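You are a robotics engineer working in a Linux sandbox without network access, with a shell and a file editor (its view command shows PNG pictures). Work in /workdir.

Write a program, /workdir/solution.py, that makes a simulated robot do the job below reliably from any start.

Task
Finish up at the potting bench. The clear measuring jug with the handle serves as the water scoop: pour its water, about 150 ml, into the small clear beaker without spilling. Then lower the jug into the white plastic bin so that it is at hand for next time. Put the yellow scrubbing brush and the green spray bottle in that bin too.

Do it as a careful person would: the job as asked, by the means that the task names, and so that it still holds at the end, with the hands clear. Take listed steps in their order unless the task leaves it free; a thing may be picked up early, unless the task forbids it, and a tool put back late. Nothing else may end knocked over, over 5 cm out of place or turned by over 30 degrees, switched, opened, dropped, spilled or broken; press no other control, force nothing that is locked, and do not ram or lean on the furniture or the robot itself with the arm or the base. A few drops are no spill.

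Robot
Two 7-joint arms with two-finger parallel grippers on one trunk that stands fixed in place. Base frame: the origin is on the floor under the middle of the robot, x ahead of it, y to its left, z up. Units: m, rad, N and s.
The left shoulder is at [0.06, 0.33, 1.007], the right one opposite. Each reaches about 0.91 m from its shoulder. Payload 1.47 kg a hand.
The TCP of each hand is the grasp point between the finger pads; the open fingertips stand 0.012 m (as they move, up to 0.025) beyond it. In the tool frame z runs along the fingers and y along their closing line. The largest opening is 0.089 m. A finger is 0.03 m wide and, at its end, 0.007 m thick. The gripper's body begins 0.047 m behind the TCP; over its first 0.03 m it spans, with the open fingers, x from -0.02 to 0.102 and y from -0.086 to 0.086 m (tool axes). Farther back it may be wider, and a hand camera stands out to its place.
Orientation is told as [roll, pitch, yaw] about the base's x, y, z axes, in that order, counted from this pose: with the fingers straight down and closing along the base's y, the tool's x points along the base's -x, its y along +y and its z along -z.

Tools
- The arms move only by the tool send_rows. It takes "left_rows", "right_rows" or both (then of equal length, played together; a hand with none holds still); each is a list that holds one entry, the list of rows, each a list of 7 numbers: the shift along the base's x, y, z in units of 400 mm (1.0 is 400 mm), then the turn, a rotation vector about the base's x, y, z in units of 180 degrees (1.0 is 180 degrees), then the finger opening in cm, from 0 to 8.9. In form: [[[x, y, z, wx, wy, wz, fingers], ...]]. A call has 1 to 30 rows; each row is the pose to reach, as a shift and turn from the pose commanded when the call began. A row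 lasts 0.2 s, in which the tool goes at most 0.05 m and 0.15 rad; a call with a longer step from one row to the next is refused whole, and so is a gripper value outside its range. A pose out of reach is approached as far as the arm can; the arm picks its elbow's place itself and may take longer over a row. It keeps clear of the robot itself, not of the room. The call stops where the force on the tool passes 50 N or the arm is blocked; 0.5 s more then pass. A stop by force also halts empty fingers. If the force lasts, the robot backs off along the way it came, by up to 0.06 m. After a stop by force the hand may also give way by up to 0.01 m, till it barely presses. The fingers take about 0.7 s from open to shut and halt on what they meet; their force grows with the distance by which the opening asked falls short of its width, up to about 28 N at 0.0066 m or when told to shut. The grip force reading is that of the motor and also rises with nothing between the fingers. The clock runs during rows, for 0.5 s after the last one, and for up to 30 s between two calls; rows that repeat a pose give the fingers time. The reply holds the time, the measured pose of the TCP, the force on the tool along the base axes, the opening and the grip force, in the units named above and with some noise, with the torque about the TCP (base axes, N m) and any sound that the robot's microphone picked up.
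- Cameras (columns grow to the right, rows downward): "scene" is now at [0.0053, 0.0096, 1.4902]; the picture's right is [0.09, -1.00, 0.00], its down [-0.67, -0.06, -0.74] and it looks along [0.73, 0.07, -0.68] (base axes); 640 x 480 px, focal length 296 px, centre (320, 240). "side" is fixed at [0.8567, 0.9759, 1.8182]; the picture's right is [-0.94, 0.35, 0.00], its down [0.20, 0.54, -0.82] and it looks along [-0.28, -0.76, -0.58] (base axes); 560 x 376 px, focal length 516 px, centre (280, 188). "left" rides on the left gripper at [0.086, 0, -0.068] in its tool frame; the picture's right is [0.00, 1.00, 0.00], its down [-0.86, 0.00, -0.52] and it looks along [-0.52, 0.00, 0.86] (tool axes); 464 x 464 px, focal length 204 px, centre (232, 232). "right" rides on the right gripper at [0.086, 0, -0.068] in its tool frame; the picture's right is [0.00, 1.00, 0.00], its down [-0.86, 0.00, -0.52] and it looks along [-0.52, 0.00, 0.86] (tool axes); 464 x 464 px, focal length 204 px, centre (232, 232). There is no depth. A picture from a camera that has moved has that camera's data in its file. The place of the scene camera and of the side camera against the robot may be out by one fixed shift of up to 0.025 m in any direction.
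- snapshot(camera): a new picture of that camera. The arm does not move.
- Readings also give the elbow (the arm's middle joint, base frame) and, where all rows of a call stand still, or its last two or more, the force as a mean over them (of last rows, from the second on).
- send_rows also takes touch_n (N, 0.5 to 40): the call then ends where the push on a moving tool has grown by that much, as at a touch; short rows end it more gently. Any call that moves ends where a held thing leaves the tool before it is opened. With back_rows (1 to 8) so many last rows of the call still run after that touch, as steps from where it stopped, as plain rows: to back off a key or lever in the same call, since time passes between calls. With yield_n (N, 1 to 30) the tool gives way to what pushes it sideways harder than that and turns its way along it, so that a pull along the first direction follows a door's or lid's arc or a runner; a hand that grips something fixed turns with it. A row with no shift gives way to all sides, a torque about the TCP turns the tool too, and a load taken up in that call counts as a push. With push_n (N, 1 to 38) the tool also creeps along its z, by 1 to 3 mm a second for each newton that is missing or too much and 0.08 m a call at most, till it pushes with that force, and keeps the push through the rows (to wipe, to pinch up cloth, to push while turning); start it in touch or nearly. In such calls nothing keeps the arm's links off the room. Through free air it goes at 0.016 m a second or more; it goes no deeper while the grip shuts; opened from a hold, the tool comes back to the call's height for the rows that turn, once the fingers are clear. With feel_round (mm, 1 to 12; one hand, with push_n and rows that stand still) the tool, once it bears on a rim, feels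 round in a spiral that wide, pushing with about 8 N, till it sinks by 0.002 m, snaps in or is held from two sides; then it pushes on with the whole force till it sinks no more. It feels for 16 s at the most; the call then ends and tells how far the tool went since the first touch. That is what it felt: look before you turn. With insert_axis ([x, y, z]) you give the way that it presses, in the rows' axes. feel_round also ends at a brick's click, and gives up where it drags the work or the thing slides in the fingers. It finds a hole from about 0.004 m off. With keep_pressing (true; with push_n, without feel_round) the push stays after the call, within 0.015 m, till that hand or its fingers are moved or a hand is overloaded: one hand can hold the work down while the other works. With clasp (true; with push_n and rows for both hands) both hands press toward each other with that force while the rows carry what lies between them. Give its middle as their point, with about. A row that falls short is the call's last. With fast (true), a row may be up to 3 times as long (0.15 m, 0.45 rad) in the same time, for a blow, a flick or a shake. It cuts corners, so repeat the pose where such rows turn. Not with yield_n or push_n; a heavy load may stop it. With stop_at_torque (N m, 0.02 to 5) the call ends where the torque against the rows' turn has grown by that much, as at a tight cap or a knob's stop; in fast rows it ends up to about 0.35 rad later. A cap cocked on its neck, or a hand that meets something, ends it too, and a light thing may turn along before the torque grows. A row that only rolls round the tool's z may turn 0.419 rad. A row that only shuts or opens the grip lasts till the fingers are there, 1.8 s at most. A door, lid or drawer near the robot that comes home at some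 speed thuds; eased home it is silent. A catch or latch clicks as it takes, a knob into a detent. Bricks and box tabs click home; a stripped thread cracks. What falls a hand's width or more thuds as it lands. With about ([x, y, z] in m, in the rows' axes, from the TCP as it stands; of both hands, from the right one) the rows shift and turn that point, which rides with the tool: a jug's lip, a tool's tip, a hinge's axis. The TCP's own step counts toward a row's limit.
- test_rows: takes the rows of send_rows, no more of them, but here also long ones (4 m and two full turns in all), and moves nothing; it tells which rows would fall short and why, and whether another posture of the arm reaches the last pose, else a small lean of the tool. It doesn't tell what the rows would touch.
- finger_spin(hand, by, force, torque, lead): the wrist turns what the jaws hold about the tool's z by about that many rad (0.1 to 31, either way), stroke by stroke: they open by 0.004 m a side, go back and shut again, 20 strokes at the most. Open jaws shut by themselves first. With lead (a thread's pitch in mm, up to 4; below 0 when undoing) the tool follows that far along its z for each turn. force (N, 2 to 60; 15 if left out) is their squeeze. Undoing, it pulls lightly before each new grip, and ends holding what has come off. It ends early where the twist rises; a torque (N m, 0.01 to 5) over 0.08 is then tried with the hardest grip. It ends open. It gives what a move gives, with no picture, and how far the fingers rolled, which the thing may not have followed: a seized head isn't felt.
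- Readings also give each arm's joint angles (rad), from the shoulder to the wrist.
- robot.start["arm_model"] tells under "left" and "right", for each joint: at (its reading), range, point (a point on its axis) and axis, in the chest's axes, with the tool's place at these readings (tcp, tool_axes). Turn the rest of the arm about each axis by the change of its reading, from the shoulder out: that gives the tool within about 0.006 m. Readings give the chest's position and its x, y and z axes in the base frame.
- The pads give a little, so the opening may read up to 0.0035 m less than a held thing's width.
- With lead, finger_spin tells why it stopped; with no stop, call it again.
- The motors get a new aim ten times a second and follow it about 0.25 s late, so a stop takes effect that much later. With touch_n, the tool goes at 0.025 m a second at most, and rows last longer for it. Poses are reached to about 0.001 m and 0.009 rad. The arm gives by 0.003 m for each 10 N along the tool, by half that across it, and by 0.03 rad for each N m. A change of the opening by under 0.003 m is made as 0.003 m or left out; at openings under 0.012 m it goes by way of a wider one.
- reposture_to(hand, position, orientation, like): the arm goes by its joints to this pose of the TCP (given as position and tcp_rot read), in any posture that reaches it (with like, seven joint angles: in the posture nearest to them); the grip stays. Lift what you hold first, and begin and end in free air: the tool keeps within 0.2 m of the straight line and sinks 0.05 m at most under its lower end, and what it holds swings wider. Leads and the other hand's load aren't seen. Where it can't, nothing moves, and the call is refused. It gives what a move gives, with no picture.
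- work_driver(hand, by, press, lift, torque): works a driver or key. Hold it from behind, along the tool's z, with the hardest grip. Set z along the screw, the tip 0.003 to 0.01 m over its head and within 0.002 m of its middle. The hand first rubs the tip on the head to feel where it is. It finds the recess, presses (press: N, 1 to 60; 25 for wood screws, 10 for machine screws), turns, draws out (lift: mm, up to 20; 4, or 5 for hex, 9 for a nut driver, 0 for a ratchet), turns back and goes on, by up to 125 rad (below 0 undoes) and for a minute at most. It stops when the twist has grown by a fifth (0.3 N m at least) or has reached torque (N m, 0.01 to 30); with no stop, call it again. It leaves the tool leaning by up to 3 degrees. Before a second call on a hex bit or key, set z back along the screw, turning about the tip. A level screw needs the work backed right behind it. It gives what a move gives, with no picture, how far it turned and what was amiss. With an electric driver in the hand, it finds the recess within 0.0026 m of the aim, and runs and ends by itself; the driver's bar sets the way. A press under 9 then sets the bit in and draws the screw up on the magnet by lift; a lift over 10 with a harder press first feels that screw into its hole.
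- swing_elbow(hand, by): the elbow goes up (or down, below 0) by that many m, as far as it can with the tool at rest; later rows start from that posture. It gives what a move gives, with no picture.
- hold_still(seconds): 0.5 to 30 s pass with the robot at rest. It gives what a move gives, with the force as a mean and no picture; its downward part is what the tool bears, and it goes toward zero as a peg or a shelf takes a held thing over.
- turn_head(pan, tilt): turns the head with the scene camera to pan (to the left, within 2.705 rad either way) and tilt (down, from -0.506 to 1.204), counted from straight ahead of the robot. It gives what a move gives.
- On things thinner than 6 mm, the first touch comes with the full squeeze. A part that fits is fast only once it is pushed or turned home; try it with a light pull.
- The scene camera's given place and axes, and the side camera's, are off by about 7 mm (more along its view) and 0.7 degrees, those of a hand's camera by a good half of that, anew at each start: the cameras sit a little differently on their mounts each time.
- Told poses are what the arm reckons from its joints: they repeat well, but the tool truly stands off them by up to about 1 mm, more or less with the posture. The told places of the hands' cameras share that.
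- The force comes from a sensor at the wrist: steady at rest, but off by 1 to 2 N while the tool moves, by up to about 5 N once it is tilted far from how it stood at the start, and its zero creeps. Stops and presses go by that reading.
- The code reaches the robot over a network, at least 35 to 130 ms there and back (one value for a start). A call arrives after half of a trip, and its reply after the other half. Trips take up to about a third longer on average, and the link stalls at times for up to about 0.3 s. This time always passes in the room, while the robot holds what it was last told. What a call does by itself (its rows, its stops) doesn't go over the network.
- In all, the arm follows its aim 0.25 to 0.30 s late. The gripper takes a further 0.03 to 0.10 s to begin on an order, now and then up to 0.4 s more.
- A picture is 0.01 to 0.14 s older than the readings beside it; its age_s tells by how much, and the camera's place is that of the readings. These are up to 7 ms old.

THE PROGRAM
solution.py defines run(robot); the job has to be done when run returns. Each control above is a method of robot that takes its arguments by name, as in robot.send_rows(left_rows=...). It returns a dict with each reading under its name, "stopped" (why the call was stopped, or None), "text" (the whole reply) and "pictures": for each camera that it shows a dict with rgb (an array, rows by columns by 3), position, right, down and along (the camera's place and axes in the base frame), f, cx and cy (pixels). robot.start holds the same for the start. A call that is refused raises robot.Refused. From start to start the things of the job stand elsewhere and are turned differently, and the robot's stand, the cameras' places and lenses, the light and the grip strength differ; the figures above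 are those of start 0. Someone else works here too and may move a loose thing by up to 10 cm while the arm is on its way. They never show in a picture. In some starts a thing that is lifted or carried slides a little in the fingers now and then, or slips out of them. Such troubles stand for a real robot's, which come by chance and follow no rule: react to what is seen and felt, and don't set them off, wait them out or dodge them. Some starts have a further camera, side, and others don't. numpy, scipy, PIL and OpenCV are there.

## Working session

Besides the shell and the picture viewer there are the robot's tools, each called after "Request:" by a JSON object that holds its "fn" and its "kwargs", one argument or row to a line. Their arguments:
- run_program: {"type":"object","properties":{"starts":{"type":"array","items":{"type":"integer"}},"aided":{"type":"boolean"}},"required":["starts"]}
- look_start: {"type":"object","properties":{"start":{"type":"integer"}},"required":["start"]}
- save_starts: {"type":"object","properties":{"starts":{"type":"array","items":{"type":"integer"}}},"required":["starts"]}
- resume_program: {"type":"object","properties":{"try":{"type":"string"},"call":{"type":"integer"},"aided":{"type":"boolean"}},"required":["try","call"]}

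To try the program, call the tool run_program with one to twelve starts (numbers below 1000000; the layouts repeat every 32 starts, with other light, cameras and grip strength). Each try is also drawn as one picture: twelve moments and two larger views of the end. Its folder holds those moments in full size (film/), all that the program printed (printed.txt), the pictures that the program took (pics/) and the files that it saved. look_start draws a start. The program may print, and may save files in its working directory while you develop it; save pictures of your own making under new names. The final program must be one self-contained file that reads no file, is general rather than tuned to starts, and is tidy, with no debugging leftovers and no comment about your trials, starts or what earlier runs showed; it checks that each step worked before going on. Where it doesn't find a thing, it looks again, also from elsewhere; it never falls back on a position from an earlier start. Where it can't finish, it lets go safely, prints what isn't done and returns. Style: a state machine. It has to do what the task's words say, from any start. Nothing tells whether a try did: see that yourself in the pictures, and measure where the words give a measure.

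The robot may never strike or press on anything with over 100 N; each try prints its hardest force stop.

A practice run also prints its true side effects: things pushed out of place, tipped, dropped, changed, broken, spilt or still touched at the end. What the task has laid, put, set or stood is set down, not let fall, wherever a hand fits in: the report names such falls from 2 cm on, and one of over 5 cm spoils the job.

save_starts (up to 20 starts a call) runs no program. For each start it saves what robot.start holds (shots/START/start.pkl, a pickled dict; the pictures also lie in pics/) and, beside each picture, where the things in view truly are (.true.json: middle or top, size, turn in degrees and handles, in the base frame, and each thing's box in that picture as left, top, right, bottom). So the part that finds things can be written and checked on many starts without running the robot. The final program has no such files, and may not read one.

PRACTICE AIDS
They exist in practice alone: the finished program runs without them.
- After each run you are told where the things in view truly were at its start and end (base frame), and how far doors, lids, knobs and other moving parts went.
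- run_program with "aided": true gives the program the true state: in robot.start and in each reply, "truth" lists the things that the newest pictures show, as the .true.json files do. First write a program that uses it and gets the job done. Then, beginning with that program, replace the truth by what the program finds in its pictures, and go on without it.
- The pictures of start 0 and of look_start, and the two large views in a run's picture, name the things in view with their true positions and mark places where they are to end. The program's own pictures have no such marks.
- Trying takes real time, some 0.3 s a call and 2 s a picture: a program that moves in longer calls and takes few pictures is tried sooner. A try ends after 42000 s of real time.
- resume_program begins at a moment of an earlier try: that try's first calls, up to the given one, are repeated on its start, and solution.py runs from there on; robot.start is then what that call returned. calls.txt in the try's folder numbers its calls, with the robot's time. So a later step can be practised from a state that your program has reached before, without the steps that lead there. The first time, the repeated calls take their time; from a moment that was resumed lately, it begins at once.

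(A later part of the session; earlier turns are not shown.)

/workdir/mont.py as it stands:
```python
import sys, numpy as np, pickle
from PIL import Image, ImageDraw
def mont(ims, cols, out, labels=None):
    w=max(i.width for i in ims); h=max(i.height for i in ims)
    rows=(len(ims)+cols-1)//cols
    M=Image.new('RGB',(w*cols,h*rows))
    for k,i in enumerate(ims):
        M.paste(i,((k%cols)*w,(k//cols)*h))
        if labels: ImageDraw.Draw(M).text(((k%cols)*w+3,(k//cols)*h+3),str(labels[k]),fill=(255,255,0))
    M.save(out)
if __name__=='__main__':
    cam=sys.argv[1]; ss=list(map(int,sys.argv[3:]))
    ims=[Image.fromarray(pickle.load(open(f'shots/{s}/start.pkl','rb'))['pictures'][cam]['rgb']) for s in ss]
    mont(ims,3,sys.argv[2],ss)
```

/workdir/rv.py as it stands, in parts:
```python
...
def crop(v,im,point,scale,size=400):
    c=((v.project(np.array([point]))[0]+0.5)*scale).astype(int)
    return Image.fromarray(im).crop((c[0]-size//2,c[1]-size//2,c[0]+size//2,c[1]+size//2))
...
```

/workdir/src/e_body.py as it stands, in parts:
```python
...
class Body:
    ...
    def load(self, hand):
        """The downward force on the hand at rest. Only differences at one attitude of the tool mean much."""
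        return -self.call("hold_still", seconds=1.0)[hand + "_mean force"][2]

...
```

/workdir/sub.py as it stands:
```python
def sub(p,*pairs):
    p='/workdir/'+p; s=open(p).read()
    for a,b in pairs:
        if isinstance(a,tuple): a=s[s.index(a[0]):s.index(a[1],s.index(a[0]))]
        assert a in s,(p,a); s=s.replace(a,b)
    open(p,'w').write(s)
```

View /workdir/v/a.png

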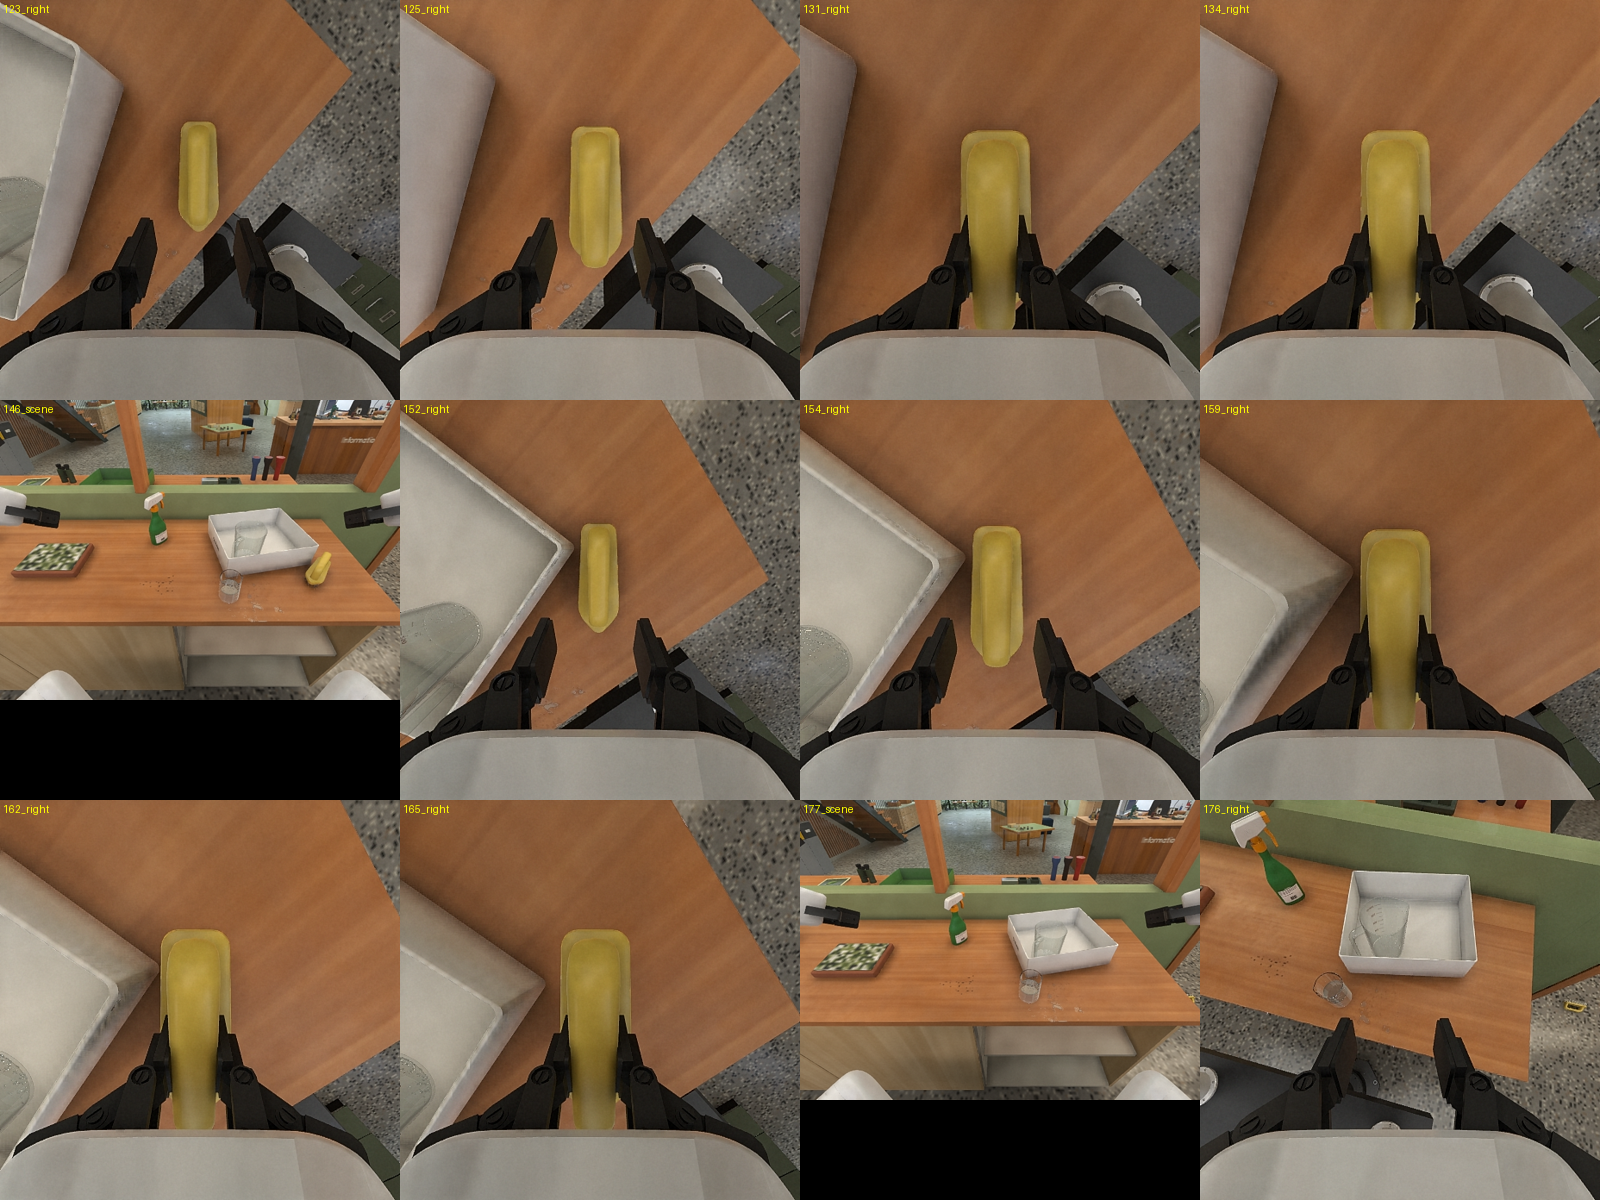

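```bash
cd /workdir && cat > endw.py <<'E'
import sys, glob, json, re, numpy as np
from PIL import Image
from mont import mont
runs=sorted(glob.glob(f'runs/{sys.argv[1]}_start*'))
B=json.loads(sys.argv[2])
ims=[];labs=[]
for r,b in zip(runs,B):
    for cam in ('scene','left'):
        f=sorted(glob.glob(r+f'/pics/*_{cam}.json'))[-1]; j=json.load(open(f))
        im=Image.open(f[:-4]+'png').convert('RGB')
        d=np.array([b[0],b[1],0.935])-j['position']; z=d@j['along']
        u=j['cx']+j['f']*(d@j['right'])/z; v=j['cy']+j['f']*(d@j['down'])/z
        h=j['f']*0.13/z
        ims.append(im.crop((int(u-h),int(v-h),int(u+h),int(v+h))).resize((260,260),Image.LANCZOS)); labs.append(r[-9:]+' '+cam)
mont(ims,6,'v/a.png',labs)
E
cat runs/024_start3210/pics/238_scene.json; python3 endw.py 024 "[[0.462,-0.09],[0.47,-0.031],[0.405,0.001],[0.376,-0.135],[0.444,-0.063],[0.356,-0.064],[0.45,-0.046],[0.447,-0.03],[0.472,0.097],[0.38,-0.079],[0.446,-0.092],[0.496,0.051]]"
```

```text
{"position": [0.007, 0.0, 1.4924], "right": [0.0002, -1.0, 0.0], "down": [-0.6601, -0.0002, -0.7512], "along": [0.7512, 0.0002, -0.6601], "f": 317.0, "cx": 320.0, "cy": 240.0, "age_s": 0.028}
```

View /workdir/v/a.png

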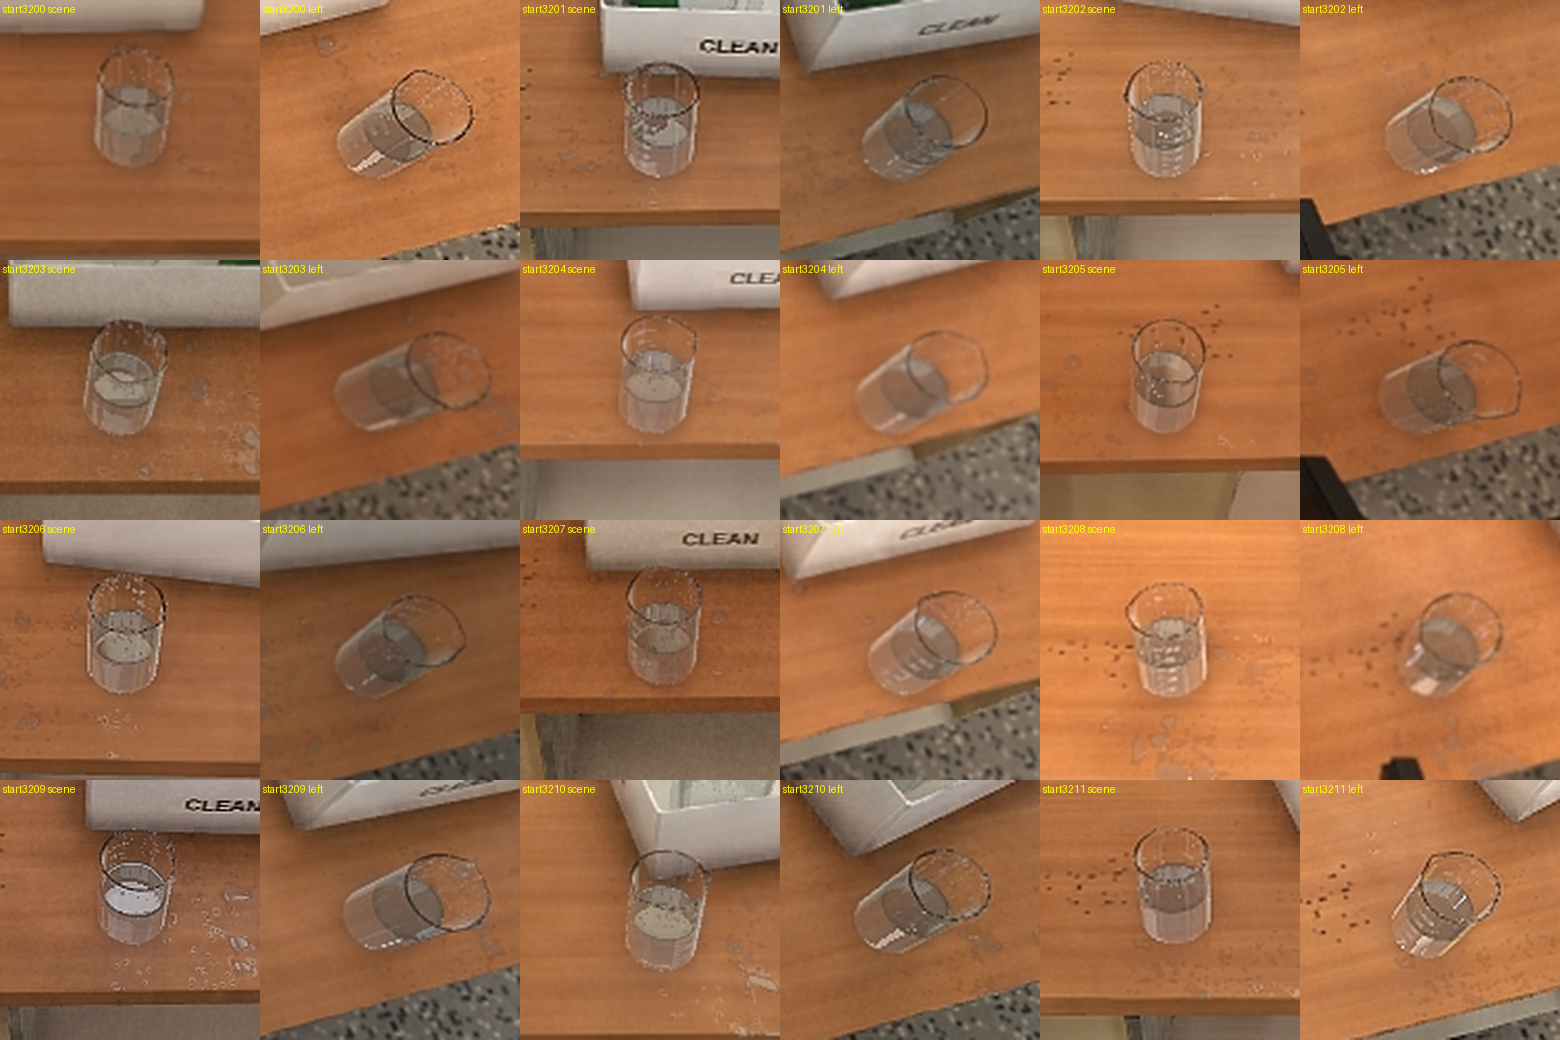

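```bash
cd /workdir && ls runs/024_start3209/pics/*.png | sed 's/.*\///' | tr '\n' ' '; cat wt3.py; python3 - <<'E'
import glob
from PIL import Image
from mont import mont
d='runs/024_start3209/pics/'
sc=sorted(glob.glob(d+'*_scene.png'))
ims=[Image.open(f).convert('RGB').crop((290,260,530,420)).resize((780,520),Image.LANCZOS) for f in (sc[1],sc[2],sc[3],sc[-1])]
mont(ims,2,'v/a.png',[sc[1],sc[2],sc[3],sc[-1]])
E
```

```text
000_left.png 000_right.png 000_scene.png 000_side.png 008_left.png 009_right.png 010_scene.png 017_left.png 019_left.png 025_left.png 029_left.png 033_left.png 036_left.png 038_left.png 049_left.png 052_left.png 055_left.png 056_right.png 057_scene.png 069_left.png 075_left.png 076_right.png 077_scene.png 083_right.png 086_right.png 092_right.png 095_right.png 097_right.png 100_right.png 101_left.png 102_scene.png 112_right.png 117_left.png 118_right.png 119_scene.png 125_left.png 127_left.png 132_left.png 136_left.png 138_left.png 140_left.png 141_right.png 143_scene.png 153_left.png 158_left.png 159_right.png 160_scene.png from pl import *
rows=[]
for d in sys.argv[1:]:
    st,log=load_log('runs/'+d); calls=pickle.load(open(f'runs/{d}/calls.pkl','rb'))
    a=[e for e in log if 'take' in e['tags']][1]; b=[e for e in log if 'tip_back' in e['tags']][0]; c=[e for e in log if e['camera']=='scene']
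    T=true_things(log[0]['truth']+log[1]['truth']+log[2]['truth']); C={k:Camera(**v) for k,v in log[3]['cams'].items()}
    ims=[a['pic']['rgb'],b['pic']['rgb']]
    for e,n in ((c[0],'jug'),(c[-1],'beaker')):
        p=view_of(e,C).project(carry_points(T[n],np.array([[0,0,.06]])))[0].astype(int)
        ims.append(cv2.resize(e['pic']['rgb'][p[1]-40:p[1]+40,p[0]-40:p[0]+40],(464,464),interpolation=cv2.INTER_CUBIC))
    rows.append(np.hstack(ims))
    print(d,[(k['tags'][2][:7],k['reply'][k['errand']['hand']+'_mean force'],k['reply'][k['errand']['hand']+'_tcp_rot']) for k in calls if k['name']=='hold_still' and k['tags'][1]=='load' and k['tags'][2] in('bring_to_beaker','tip_back')])
Image.fromarray(np.vstack(rows)).save('v/wt3.png')
```

View /workdir/v/a.png

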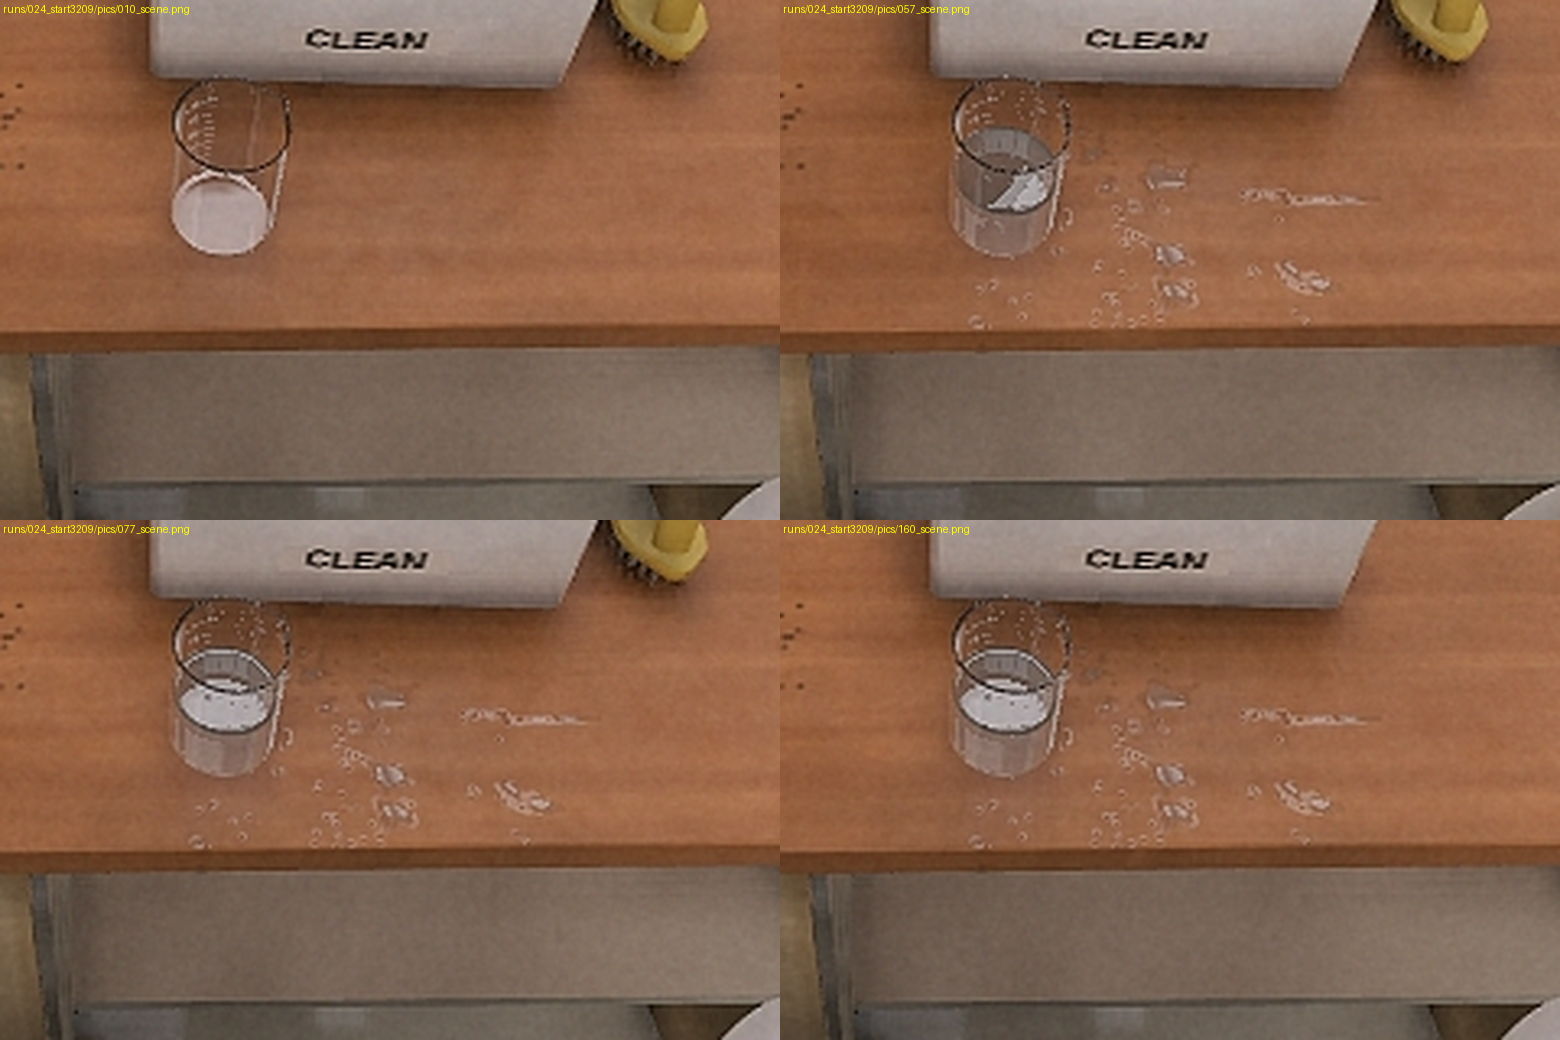

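```bash
cd /workdir && cat build.sh src/z_resume.py src/z_record.py src/e_body.py; cat wt.py wt2.py; cut -c1-80 runs/024_start3209/calls.txt | sed -n 18,50p; python3 - <<'E'
import glob
from PIL import Image
from mont import mont
d='runs/024_start3209/pics/'
ns=['029_left','033_left','036_left','038_left','049_left','052_left']
mont([Image.open(d+n+'.png').convert('RGB').resize((520,520)) for n in ns],3,'v/a.png',ns)
E
```

```text
#!/bin/bash
cd /workdir/src
case $1 in
 aided) cat a_geometry.py b_arm.py c_plan.py d_eyes_aided.py e_body.py f_job.py z_record.py > ../solution.py;;
 record) cat a_geometry.py b_arm.py c_plan.py e_body.py d_eyes.py f_job.py z_record.py > ../solution.py;;
 resume) cat a_geometry.py b_arm.py c_plan.py e_body.py d_eyes.py f_job.py z_record.py z_resume.py > ../solution.py;;
 drop) cat a_geometry.py b_arm.py c_plan.py e_body.py d_eyes.py f_job.py z_record.py z_drop.py > ../solution.py;;
 *) cat a_geometry.py b_arm.py c_plan.py e_body.py d_eyes.py f_job.py > ../solution.py;;
esac
python3 -m py_compile ../solution.py && wc -l ../solution.py


_recorded = run
def run(robot):
    import pickle, glob
    d, at, name = open('/workdir/resume.txt').read().split(); d = '/workdir/runs/' + d
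    hits = [pickle.load(open(d + '/calls.pkl', 'rb'))[int(at) - 1]]
    first, log = pickle.load(open(d + '/log.pkl', 'rb')); print('resumed', d)
    now = dict(robot.start)
    class R:
        start = first; Refused = robot.Refused
        def __getattr__(s, n): return getattr(robot, n)
    def begin(self):
        self.body.readings.update(now); self.body.call('hold_still', seconds=0.5)
        self.body.fingers = {hand: self.body.width(hand) for hand in HANDS}
        self.world = World(**hits[0]['world'])
        for c, v in log[-1]['cams'].items(): vars(self.eyes.cameras[c]).update(v)
        self.times_emptied, self.water_out = 1, 1.5
        e = hits[0]['errand']
        self.stowed = set(STOW_ORDER[:STOW_ORDER.index(name)]); self.errands_begun[name] = 1
        self.world = self.world.without(name)
        if e:
            self.body.set_fingers(e['hand'], 0.056); self.draw_back(e['hand'], UP)
        return self.survey
    Job.begin = begin
    _recorded(R())


_run = run
def run(robot):
    import pickle, inspect, time
    log=[]; calls=[]; fits=[]
    def state():
        e=job.errand
        return dict(errand=e and dict(name=e.name,hand=e.hand,hold=e.hold,grip=e.grip.tool,seen=e.seen,goal=e.goal),world=job.world and dict(vars(job.world)))
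    class Spy:
        start=robot.start; Refused=robot.Refused
        def __getattr__(s,n):
            f=getattr(robot,n)
            def g(**k):
                tags=[fr.function for fr in inspect.stack(0)[1:10]]; t0=time.time()
                try: r=f(**k)
                except robot.Refused as why:
                    print('refused',len(calls),n,str(why)[:90]); raise
                calls.append(dict(name=n,args=k,tags=tags,reply={a:b for a,b in r.items() if a not in('pictures',)},wall=(t0,time.time()),**state()))
                if n=='snapshot':
                    pics={c:{**p,'rgb':cv2.imencode('.png',p['rgb'])[1]} for c,p in r['pictures'].items()}
                    log.append(dict(call=len(calls),tags=tags,camera=k['camera'],pictures=pics,truth=r.get('truth'),readings={a:b for a,b in job.body.readings.items() if a not in('pictures','truth','text','arm_model')},
                        cams=job.world and {c:dict(vars(v)) for c,v in job.eyes.cameras.items()},**state()))
                return r
            return g
    shows,slide=Finder.shows,Finder.slide
    def shows2(s,pose):
        if inspect.stack(0)[1].function!='slide': fits.append(dict(call=len(calls),kind=inspect.stack(0)[1].function,name=s.name,pose=pose,q=s.quality(pose),views=len(s.sights)))
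        return shows(s,pose)
    def slide2(s,tool,seen,catches):
        D=slide(s,tool,seen,catches)
        fits.append(dict(call=len(calls),kind='hold',name=s.name,pose=tool@D@invert(job.errand.hold),slide=D,q=s.quality(tool@D@invert(seen)),views=len(s.sights))); return D
    Finder.shows,Finder.slide=shows2,slide2
    job=Job(Spy())
    try: job.run()
    finally:
        pickle.dump((robot.start,log),open('log.pkl','wb')); pickle.dump(calls,open('calls.pkl','wb')); pickle.dump(fits,open('fits.pkl','wb'))
# ---------------------------------------------------------------- driving the robot

class Trouble(Exception):
    """A step did not go as it should."""


class Body:
    """The robot's controls, with the latest readings."""

    def __init__(self, robot):
        self.robot = robot
        self.readings = dict(robot.start)
        self.arms = {hand: Arm(robot.start, hand) for hand in HANDS}
        self.fingers = {hand: self.width(hand) for hand in HANDS}     # the opening last asked for

    def call(self, control, **arguments):
        try:
            reply = getattr(self.robot, control)(**arguments)
        except self.robot.Refused as refusal:
            raise Trouble(f"{control} was refused: {refusal}") from refusal
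        self.readings.update(reply)
        return reply

    def tool(self, hand):
        pose = shift(*self.readings[hand + "_position"])
        pose[:3, :3] = Rotation.from_euler("xyz", self.readings[hand + "_tcp_rot"]).as_matrix()
        return pose @ FINGERS_DOWN

    def joints(self, hand):
        return np.array(self.readings[hand + "_joint angles"])

    def width(self, hand):
        return self.readings[hand + "_width"]

    def load(self, hand):
        """The downward force on the hand at rest. Only differences at one attitude of the tool mean much."""
        return -self.call("hold_still", seconds=1.0)[hand + "_mean force"][2]

    def send(self, hand, poses, **options):
        """One call that leads through the poses, a row for each. Returns why it stopped, if it did."""
        move, spin = difference(self.tool(hand), np.array(poses))
        rows = np.c_[move / 0.4, spin / np.pi, np.full(len(poses), min(100 * self.fingers[hand], 8.9))]
        return self.call("send_rows", **{hand + "_rows": [rows.tolist()]}, **options)["stopped"]

    def rows_to(self, hand, route, pace, twist):
        poses, start = [], self.tool(hand)
        for end in route:
            move, spin = difference(start, end)
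            count = int(max(length(move) / pace, length(spin) / twist)) + 1
            poses += [advance(start, move * k / count, spin * k / count) for k in range(1, count + 1)]
            start = end
        return poses

    def follow(self, hand, route, pace=0.03, twist=0.1, **options):
        """Moves in straight lines through the route's poses. Pace (m) and twist (rad) are the steps of a row."""
        poses = self.rows_to(hand, route, pace, twist)
        for part in np.array_split(poses, -(-len(poses) // 29)):
            stopped = self.send(hand, self.rows_to(hand, part[:1], 0.045, 0.14)[-2:] + list(part[1:]), **options)
            if not stopped and has_moved(self.tool(hand), part[-1], 0.004, 0.04):
                stopped = self.send(hand, self.rows_to(hand, part[-1:], pace / 2, twist / 2)[:30], **options)
            if stopped:
                raise Trouble(f"the {hand} hand was stopped: {stopped}")
            if has_moved(self.tool(hand), part[-1], 0.012, 0.08):
                raise Trouble(f"the {hand} hand fell short")

    def lower_until_borne(self, hand, depth):
        """Goes straight down, gently, until something takes the load off the hand or stops it twice at one height."""
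        hanging, lowest, last_touch = self.load(hand), shift(z=-depth) @ self.tool(hand), np.inf
        for _ in range(12):
            stopped = self.send(hand, self.rows_to(hand, [lowest], 0.002, 0.1)[:30], touch_n=3.5)
            if stopped and "blocked" in stopped:
                break
            if stopped:
                self.send(hand, [shift(z=-0.0012) @ self.tool(hand)])
                if hanging - self.load(hand) > 1.5 or last_touch - self.tool(hand)[2, 3] < 0.0008:
                    return
                last_touch = self.tool(hand)[2, 3]
            if self.tool(hand)[2, 3] < lowest[2, 3] + 0.002:
                break
        raise Trouble(f"nothing took the load off the {hand} hand")

    def set_fingers(self, hand, opening):
        self.fingers[hand] = opening
        self.send(hand, [self.tool(hand)])
        self.call("hold_still", seconds=0.5)
        return self.width(hand)

    def swing(self, hand, joints):
        """Goes to a posture by the joints. A call that is refused, or ends in another posture, is repeated."""
        tool = self.arms[hand].forward(joints[None])[0][0]
        angles = Rotation.from_matrix((tool @ invert(FINGERS_DOWN))[:3, :3]).as_euler("xyz")
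        for _ in range(3):
            with suppress(Trouble):
                reply = self.call("reposture_to", hand=hand, position=tool[:3, 3].tolist(),
                                  orientation=angles.tolist(), like=joints.tolist())
                if reply["stopped"] or np.abs(self.joints(hand) - joints).max() < 0.5:
                    break
        if has_moved(self.tool(hand), tool, 0.015, 0.1):
            raise Trouble(f"the {hand} arm did not get to its posture")

    def picture(self, camera):
        return self.call("snapshot", camera=camera)["pictures"][camera]


from pl import *
for d in sorted(glob.glob('runs/02[23]_*')):
    calls=pickle.load(open(f'{d}/calls.pkl','rb')); L={}; fmax=0
    for c in calls:
        r=c['reply']
        for h in HANDS:
            if h+'_contact_force' in r: fmax=max(fmax,length(np.array(r[h+'_contact_force'])))
        if c['name']=='hold_still' and c['tags'][1]=='load' and c['errand']['name']=='jug':
            L.setdefault(c['tags'][2],[]).append(-r[c['errand']['hand']+'_contact_force'][2])
    if 'tip_back' not in L: continue
    full=L['bring_to_beaker'][0]; after=L['tip_back'][0]; empty_hand=L['take'][0]
    print(d[5:],f"water out {full-after:.2f} N; jug when lifted {L['take'][1]-empty_hand:.2f}; so jug after {L['take'][1]-empty_hand-(full-after):.2f}; max force {fmax:.1f}")
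from pl import *
for d in sorted(glob.glob('runs/02[23]_*')):
    calls=pickle.load(open(f'{d}/calls.pkl','rb')); o=[]
    for c in calls:
        if c['name']=='hold_still' and c['errand'] and c['errand']['name']=='jug':
            o.append(f"{c['tags'][2][:6] if c['tags'][1] in('load','set_fingers') else c['tags'][1][:6]}:{-c['reply'][c['errand']['hand']+'_contact_force'][2]:.2f}")
    print(d[5:],*o)
18 40.7 s send_rows
19 41.8 s hold_still
20 41.9 s snapshot
21 43.5 s send_rows
22 45.1 s hold_still
23 45.3 s snapshot
24 51.9 s send_rows
25 53.5 s hold_still
26 53.7 s snapshot
27 57.0 s send_rows
28 57.1 s snapshot
29 60.6 s send_rows
30 60.7 s snapshot
31 64.8 s send_rows
32 68.5 s send_rows
33 74.7 s send_rows
34 77.5 s send_rows
35 79.7 s hold_still
36 84.1 s send_rows
37 85.7 s hold_still
38 85.9 s snapshot
39 89.4 s send_rows
40 89.5 s snapshot
41 97.2 s send_rows
42 97.3 s snapshot
43 97.9 s snapshot
44 98.1 s snapshot
45 103.4 s send_rows
46 105.0 s hold_still
47 110.1 s send_rows
48 110.9 s send_rows
49 112.5 s hold_still
50 114.2 s send_rows
```

View /workdir/v/a.png

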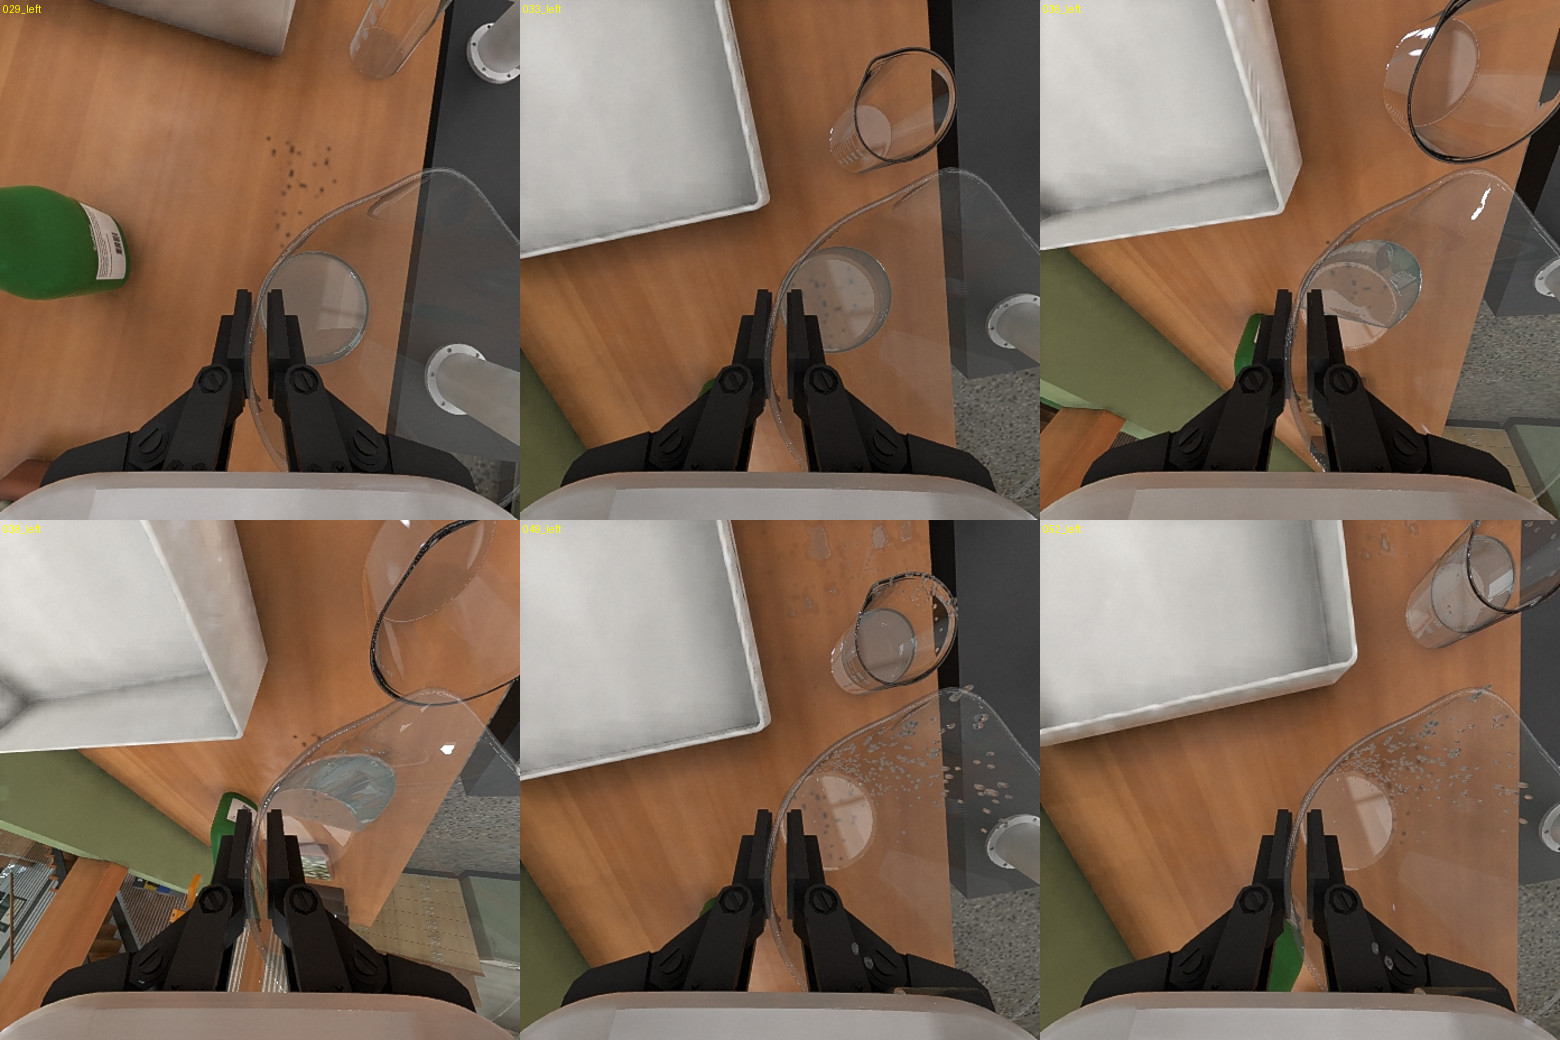

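```bash
cd /workdir && cp solution.py old/solution_v9_plain.py && python3 - <<'E'
from sub import sub
sub('src/z_record.py',("seen=e.seen,goal=e.goal)","seen=e.seen,goal=e.goal,pour=e.pour and dict(vars(e.pour)))"))
E
./build.sh record; sed -n 1,140p src/a_geometry.py
```

```text
2073 ../solution.py
"""Potting bench: pour the jug's water into the beaker, then put jug, brush and spray bottle in the bin.

The things are found by fitting their known shapes to the camera pictures. Every move is first played
through on a model of the arm, to keep it within reach and clear of the room. A state machine (Job)
runs the steps, checks each one, and goes back to looking whenever a check fails.
"""
import itertools
from contextlib import suppress
from dataclasses import dataclass, field, replace

import cv2
import numpy as np
from scipy import ndimage
from scipy.spatial.transform import Rotation

BENCH = 0.90          # height of the bench top
BENCH_DEPTH = 0.60
BIN_FLOOR = 0.004     # thickness of the bin's floor
HANDS = ("left", "right")
rad = np.radians


# ---------------------------------------------------------------- poses (4 x 4, in batches)

def shift(x=0.0, y=0.0, z=0.0):
    xyz = np.stack(np.broadcast_arrays(x, y, z), -1)
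    out = np.tile(np.eye(4), xyz.shape[:-1] + (1, 1))
    out[..., :3, 3] = xyz
    return out


def turn(vector):
    vector = np.asarray(vector, float)
    out = np.tile(np.eye(4), vector.shape[:-1] + (1, 1))
    out[..., :3, :3] = Rotation.from_rotvec(vector.reshape(-1, 3)).as_matrix().reshape(vector.shape + (3,))
    return out


def turn_x(angle):
    return turn(np.multiply.outer(angle, (1, 0, 0)))


def turn_y(angle):
    return turn(np.multiply.outer(angle, (0, 1, 0)))


def turn_z(angle):
    return turn(np.multiply.outer(angle, (0, 0, 1)))


def place(x, y, z, yaw=0.0):
    return shift(x, y, z) @ turn_z(yaw)


def invert(pose):
    return np.linalg.inv(pose)


def carry_points(pose, points):
    return points @ np.swapaxes(pose[..., :3, :3], -1, -2) + pose[..., None, :3, 3]


def difference(start, end):
    """The shift and the rotation vector, in base axes, that lead from one pose to another."""
    spin = end[..., :3, :3] @ np.swapaxes(start[..., :3, :3], -1, -2)
    vector = Rotation.from_matrix(spin.reshape(-1, 3, 3)).as_rotvec().reshape(spin.shape[:-1])
    return end[..., :3, 3] - start[..., :3, 3], vector


def advance(start, move, spin):
    out = turn(spin) @ start
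    out[..., :3, 3] = start[..., :3, 3] + move
    return out


def has_moved(before, now, distance, angle):
    move, spin = difference(before, now)
    return length(move) > distance or length(spin) > angle


def yaw_of(pose):
    return np.arctan2(pose[..., 1, 0], pose[..., 0, 0])


def tilt_of(pose):
    return np.arccos(np.clip(pose[..., 2, 2], -1, 1))


def has_fallen(pose):
    return tilt_of(pose) > rad(40)


def wrap(angle):
    return (angle + np.pi) % (2 * np.pi) - np.pi


def length(vector):
    return np.linalg.norm(vector, axis=-1)


def combinations(*values):
    return np.array(list(itertools.product(*values)), float).T


FINGERS_DOWN = turn_y(np.pi)


# ---------------------------------------------------------------- the things' shapes

def ring(z, a, b=None, count=16, x=0.0):
    angle = np.linspace(0, 2 * np.pi, count, endpoint=False)
    return np.c_[x + a * np.cos(angle), (b or a) * np.sin(angle), np.full(count, z)]


def prism(outline, half_width):
    """An outline in the xz plane, drawn out along y."""
    return np.array([(x, side * half_width, z) for x, z in outline for side in (-1, 1)])


def rod(start, end, radius):
    ball = np.vstack([ring(radius * np.sin(a), radius * np.cos(a), count=8) for a in rad([-65, -25, 0, 25, 65])])
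    return np.vstack([ball + start, ball + end])


def line(corners, step):
    """Evenly spaced points along a chain of corners."""
    corners = np.asarray(corners, float)
    run = np.r_[0, np.cumsum(length(np.diff(corners, axis=0)))]
    at = np.linspace(0, run[-1], int(run[-1] / step) + 2)
    return np.stack([np.interp(at, run, column) for column in corners.T], -1)


def thin_out(points, count):
    chosen = [int(np.argmax(length(points - points.mean(0))))]
    distance = length(points - points[chosen[0]])
    while len(chosen) < count:
        chosen.append(int(np.argmax(distance)))
        distance = np.minimum(distance, length(points - points[chosen[-1]]))
    return points[chosen]
```

Request:
{"fn": "run_program", "kwargs": {
  "starts": [3209,3210,3201],
  "aided": true
}}

```text
start 3209: the program ran to its end; ended at 249 s after 132 calls; force stops 0; side effects: none; picture: runs/025_start3209/film.png
truly, at the start (base frame, m): measuring jug middle [0.42, 0.251, 0.972], turned 87.0 degrees; lab beaker middle [0.38, -0.079, 0.947], turned 119.0 degrees; linen basket middle [0.664, -0.195, 0.95], turned -93.0 degrees; bench brush middle [0.563, -0.421, 0.942], turned 174.0 degrees; plant mister middle [0.636, 0.216, 1.012], turned 116.0 degrees; plant mister trigger middle [0.649, 0.189, 1.08], turned to -0.0 degrees (shut 0.0, open 20.0)
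truly, at the end (base frame, m): measuring jug middle [0.617, -0.172, 0.976], turned 107.0 degrees; lab beaker middle [0.38, -0.079, 0.947], turned 119.0 degrees; linen basket middle [0.664, -0.195, 0.95], turned -93.0 degrees; bench brush middle [0.759, -0.252, 0.946], turned -123.0 degrees; plant mister middle [0.734, -0.13, 1.016], turned 86.0 degrees
truly, parts that move: plant mister trigger turns from 0 (shut) to 20 (open) degrees: -0 at the start, -0 to -0 on the way, -0 at the end
Done: the water is in the beaker; the jug, the brush and the spray bottle are in the bin.

start 3210: the program ran to its end; ended at 374 s after 204 calls; force stops 0; side effects: none; picture: runs/025_start3210/film.png
truly, at the start (base frame, m): measuring jug middle [0.577, 0.065, 0.972], turned 12.0 degrees; lab beaker middle [0.446, -0.092, 0.947], turned -57.0 degrees; linen basket middle [0.709, -0.237, 0.95], turned -169.0 degrees; bench brush middle [0.434, -0.398, 0.942], turned 127.0 degrees; plant mister middle [0.763, 0.19, 1.012], turned 139.0 degrees
truly, at the end (base frame, m): measuring jug middle [0.64, -0.188, 0.976], turned 130.0 degrees; lab beaker middle [0.446, -0.092, 0.947], turned -57.0 degrees; linen basket middle [0.709, -0.237, 0.95], turned -169.0 degrees; bench brush middle [0.685, -0.338, 0.946], turned -139.0 degrees; plant mister middle [0.732, -0.103, 1.016], turned 141.0 degrees
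truly, parts that move: plant mister trigger turns from 0 (shut) to 20 (open) degrees: -0 at the start, -0 to -0 on the way, -0 at the end
Done: the water is in the beaker; the jug, the brush and the spray bottle are in the bin.

start 3201: the program ran to its end; ended at 240 s after 132 calls; force stops 0; side effects: none; picture: runs/025_start3201/film.png
truly, at the start (base frame, m): measuring jug middle [0.522, 0.221, 0.972], turned -42.0 degrees; lab beaker middle [0.47, -0.031, 0.947], turned -121.0 degrees; linen basket middle [0.751, -0.135, 0.95], turned -94.0 degrees; bench brush middle [0.607, -0.435, 0.942], turned -10.0 degrees; plant mister middle [0.775, 0.194, 1.012], turned -126.0 degrees
truly, at the end (base frame, m): measuring jug middle [0.696, -0.104, 0.976], turned -152.0 degrees; lab beaker middle [0.47, -0.031, 0.947], turned -121.0 degrees; linen basket middle [0.751, -0.135, 0.95], turned -94.0 degrees; bench brush middle [0.826, -0.199, 0.946], turned 26.0 degrees; plant mister middle [0.64, -0.214, 1.016], turned -154.0 degrees; plant mister trigger middle [0.667, -0.201, 1.084], turned to -0.0 degrees (shut 0.0, open 20.0)
truly, parts that move: plant mister trigger turns from 0 (shut) to 20 (open) degrees: -0 at the start, -0 to -0 on the way, -0 at the end
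Done: the water is in the beaker; the jug, the brush and the spray bottle are in the bin.
```

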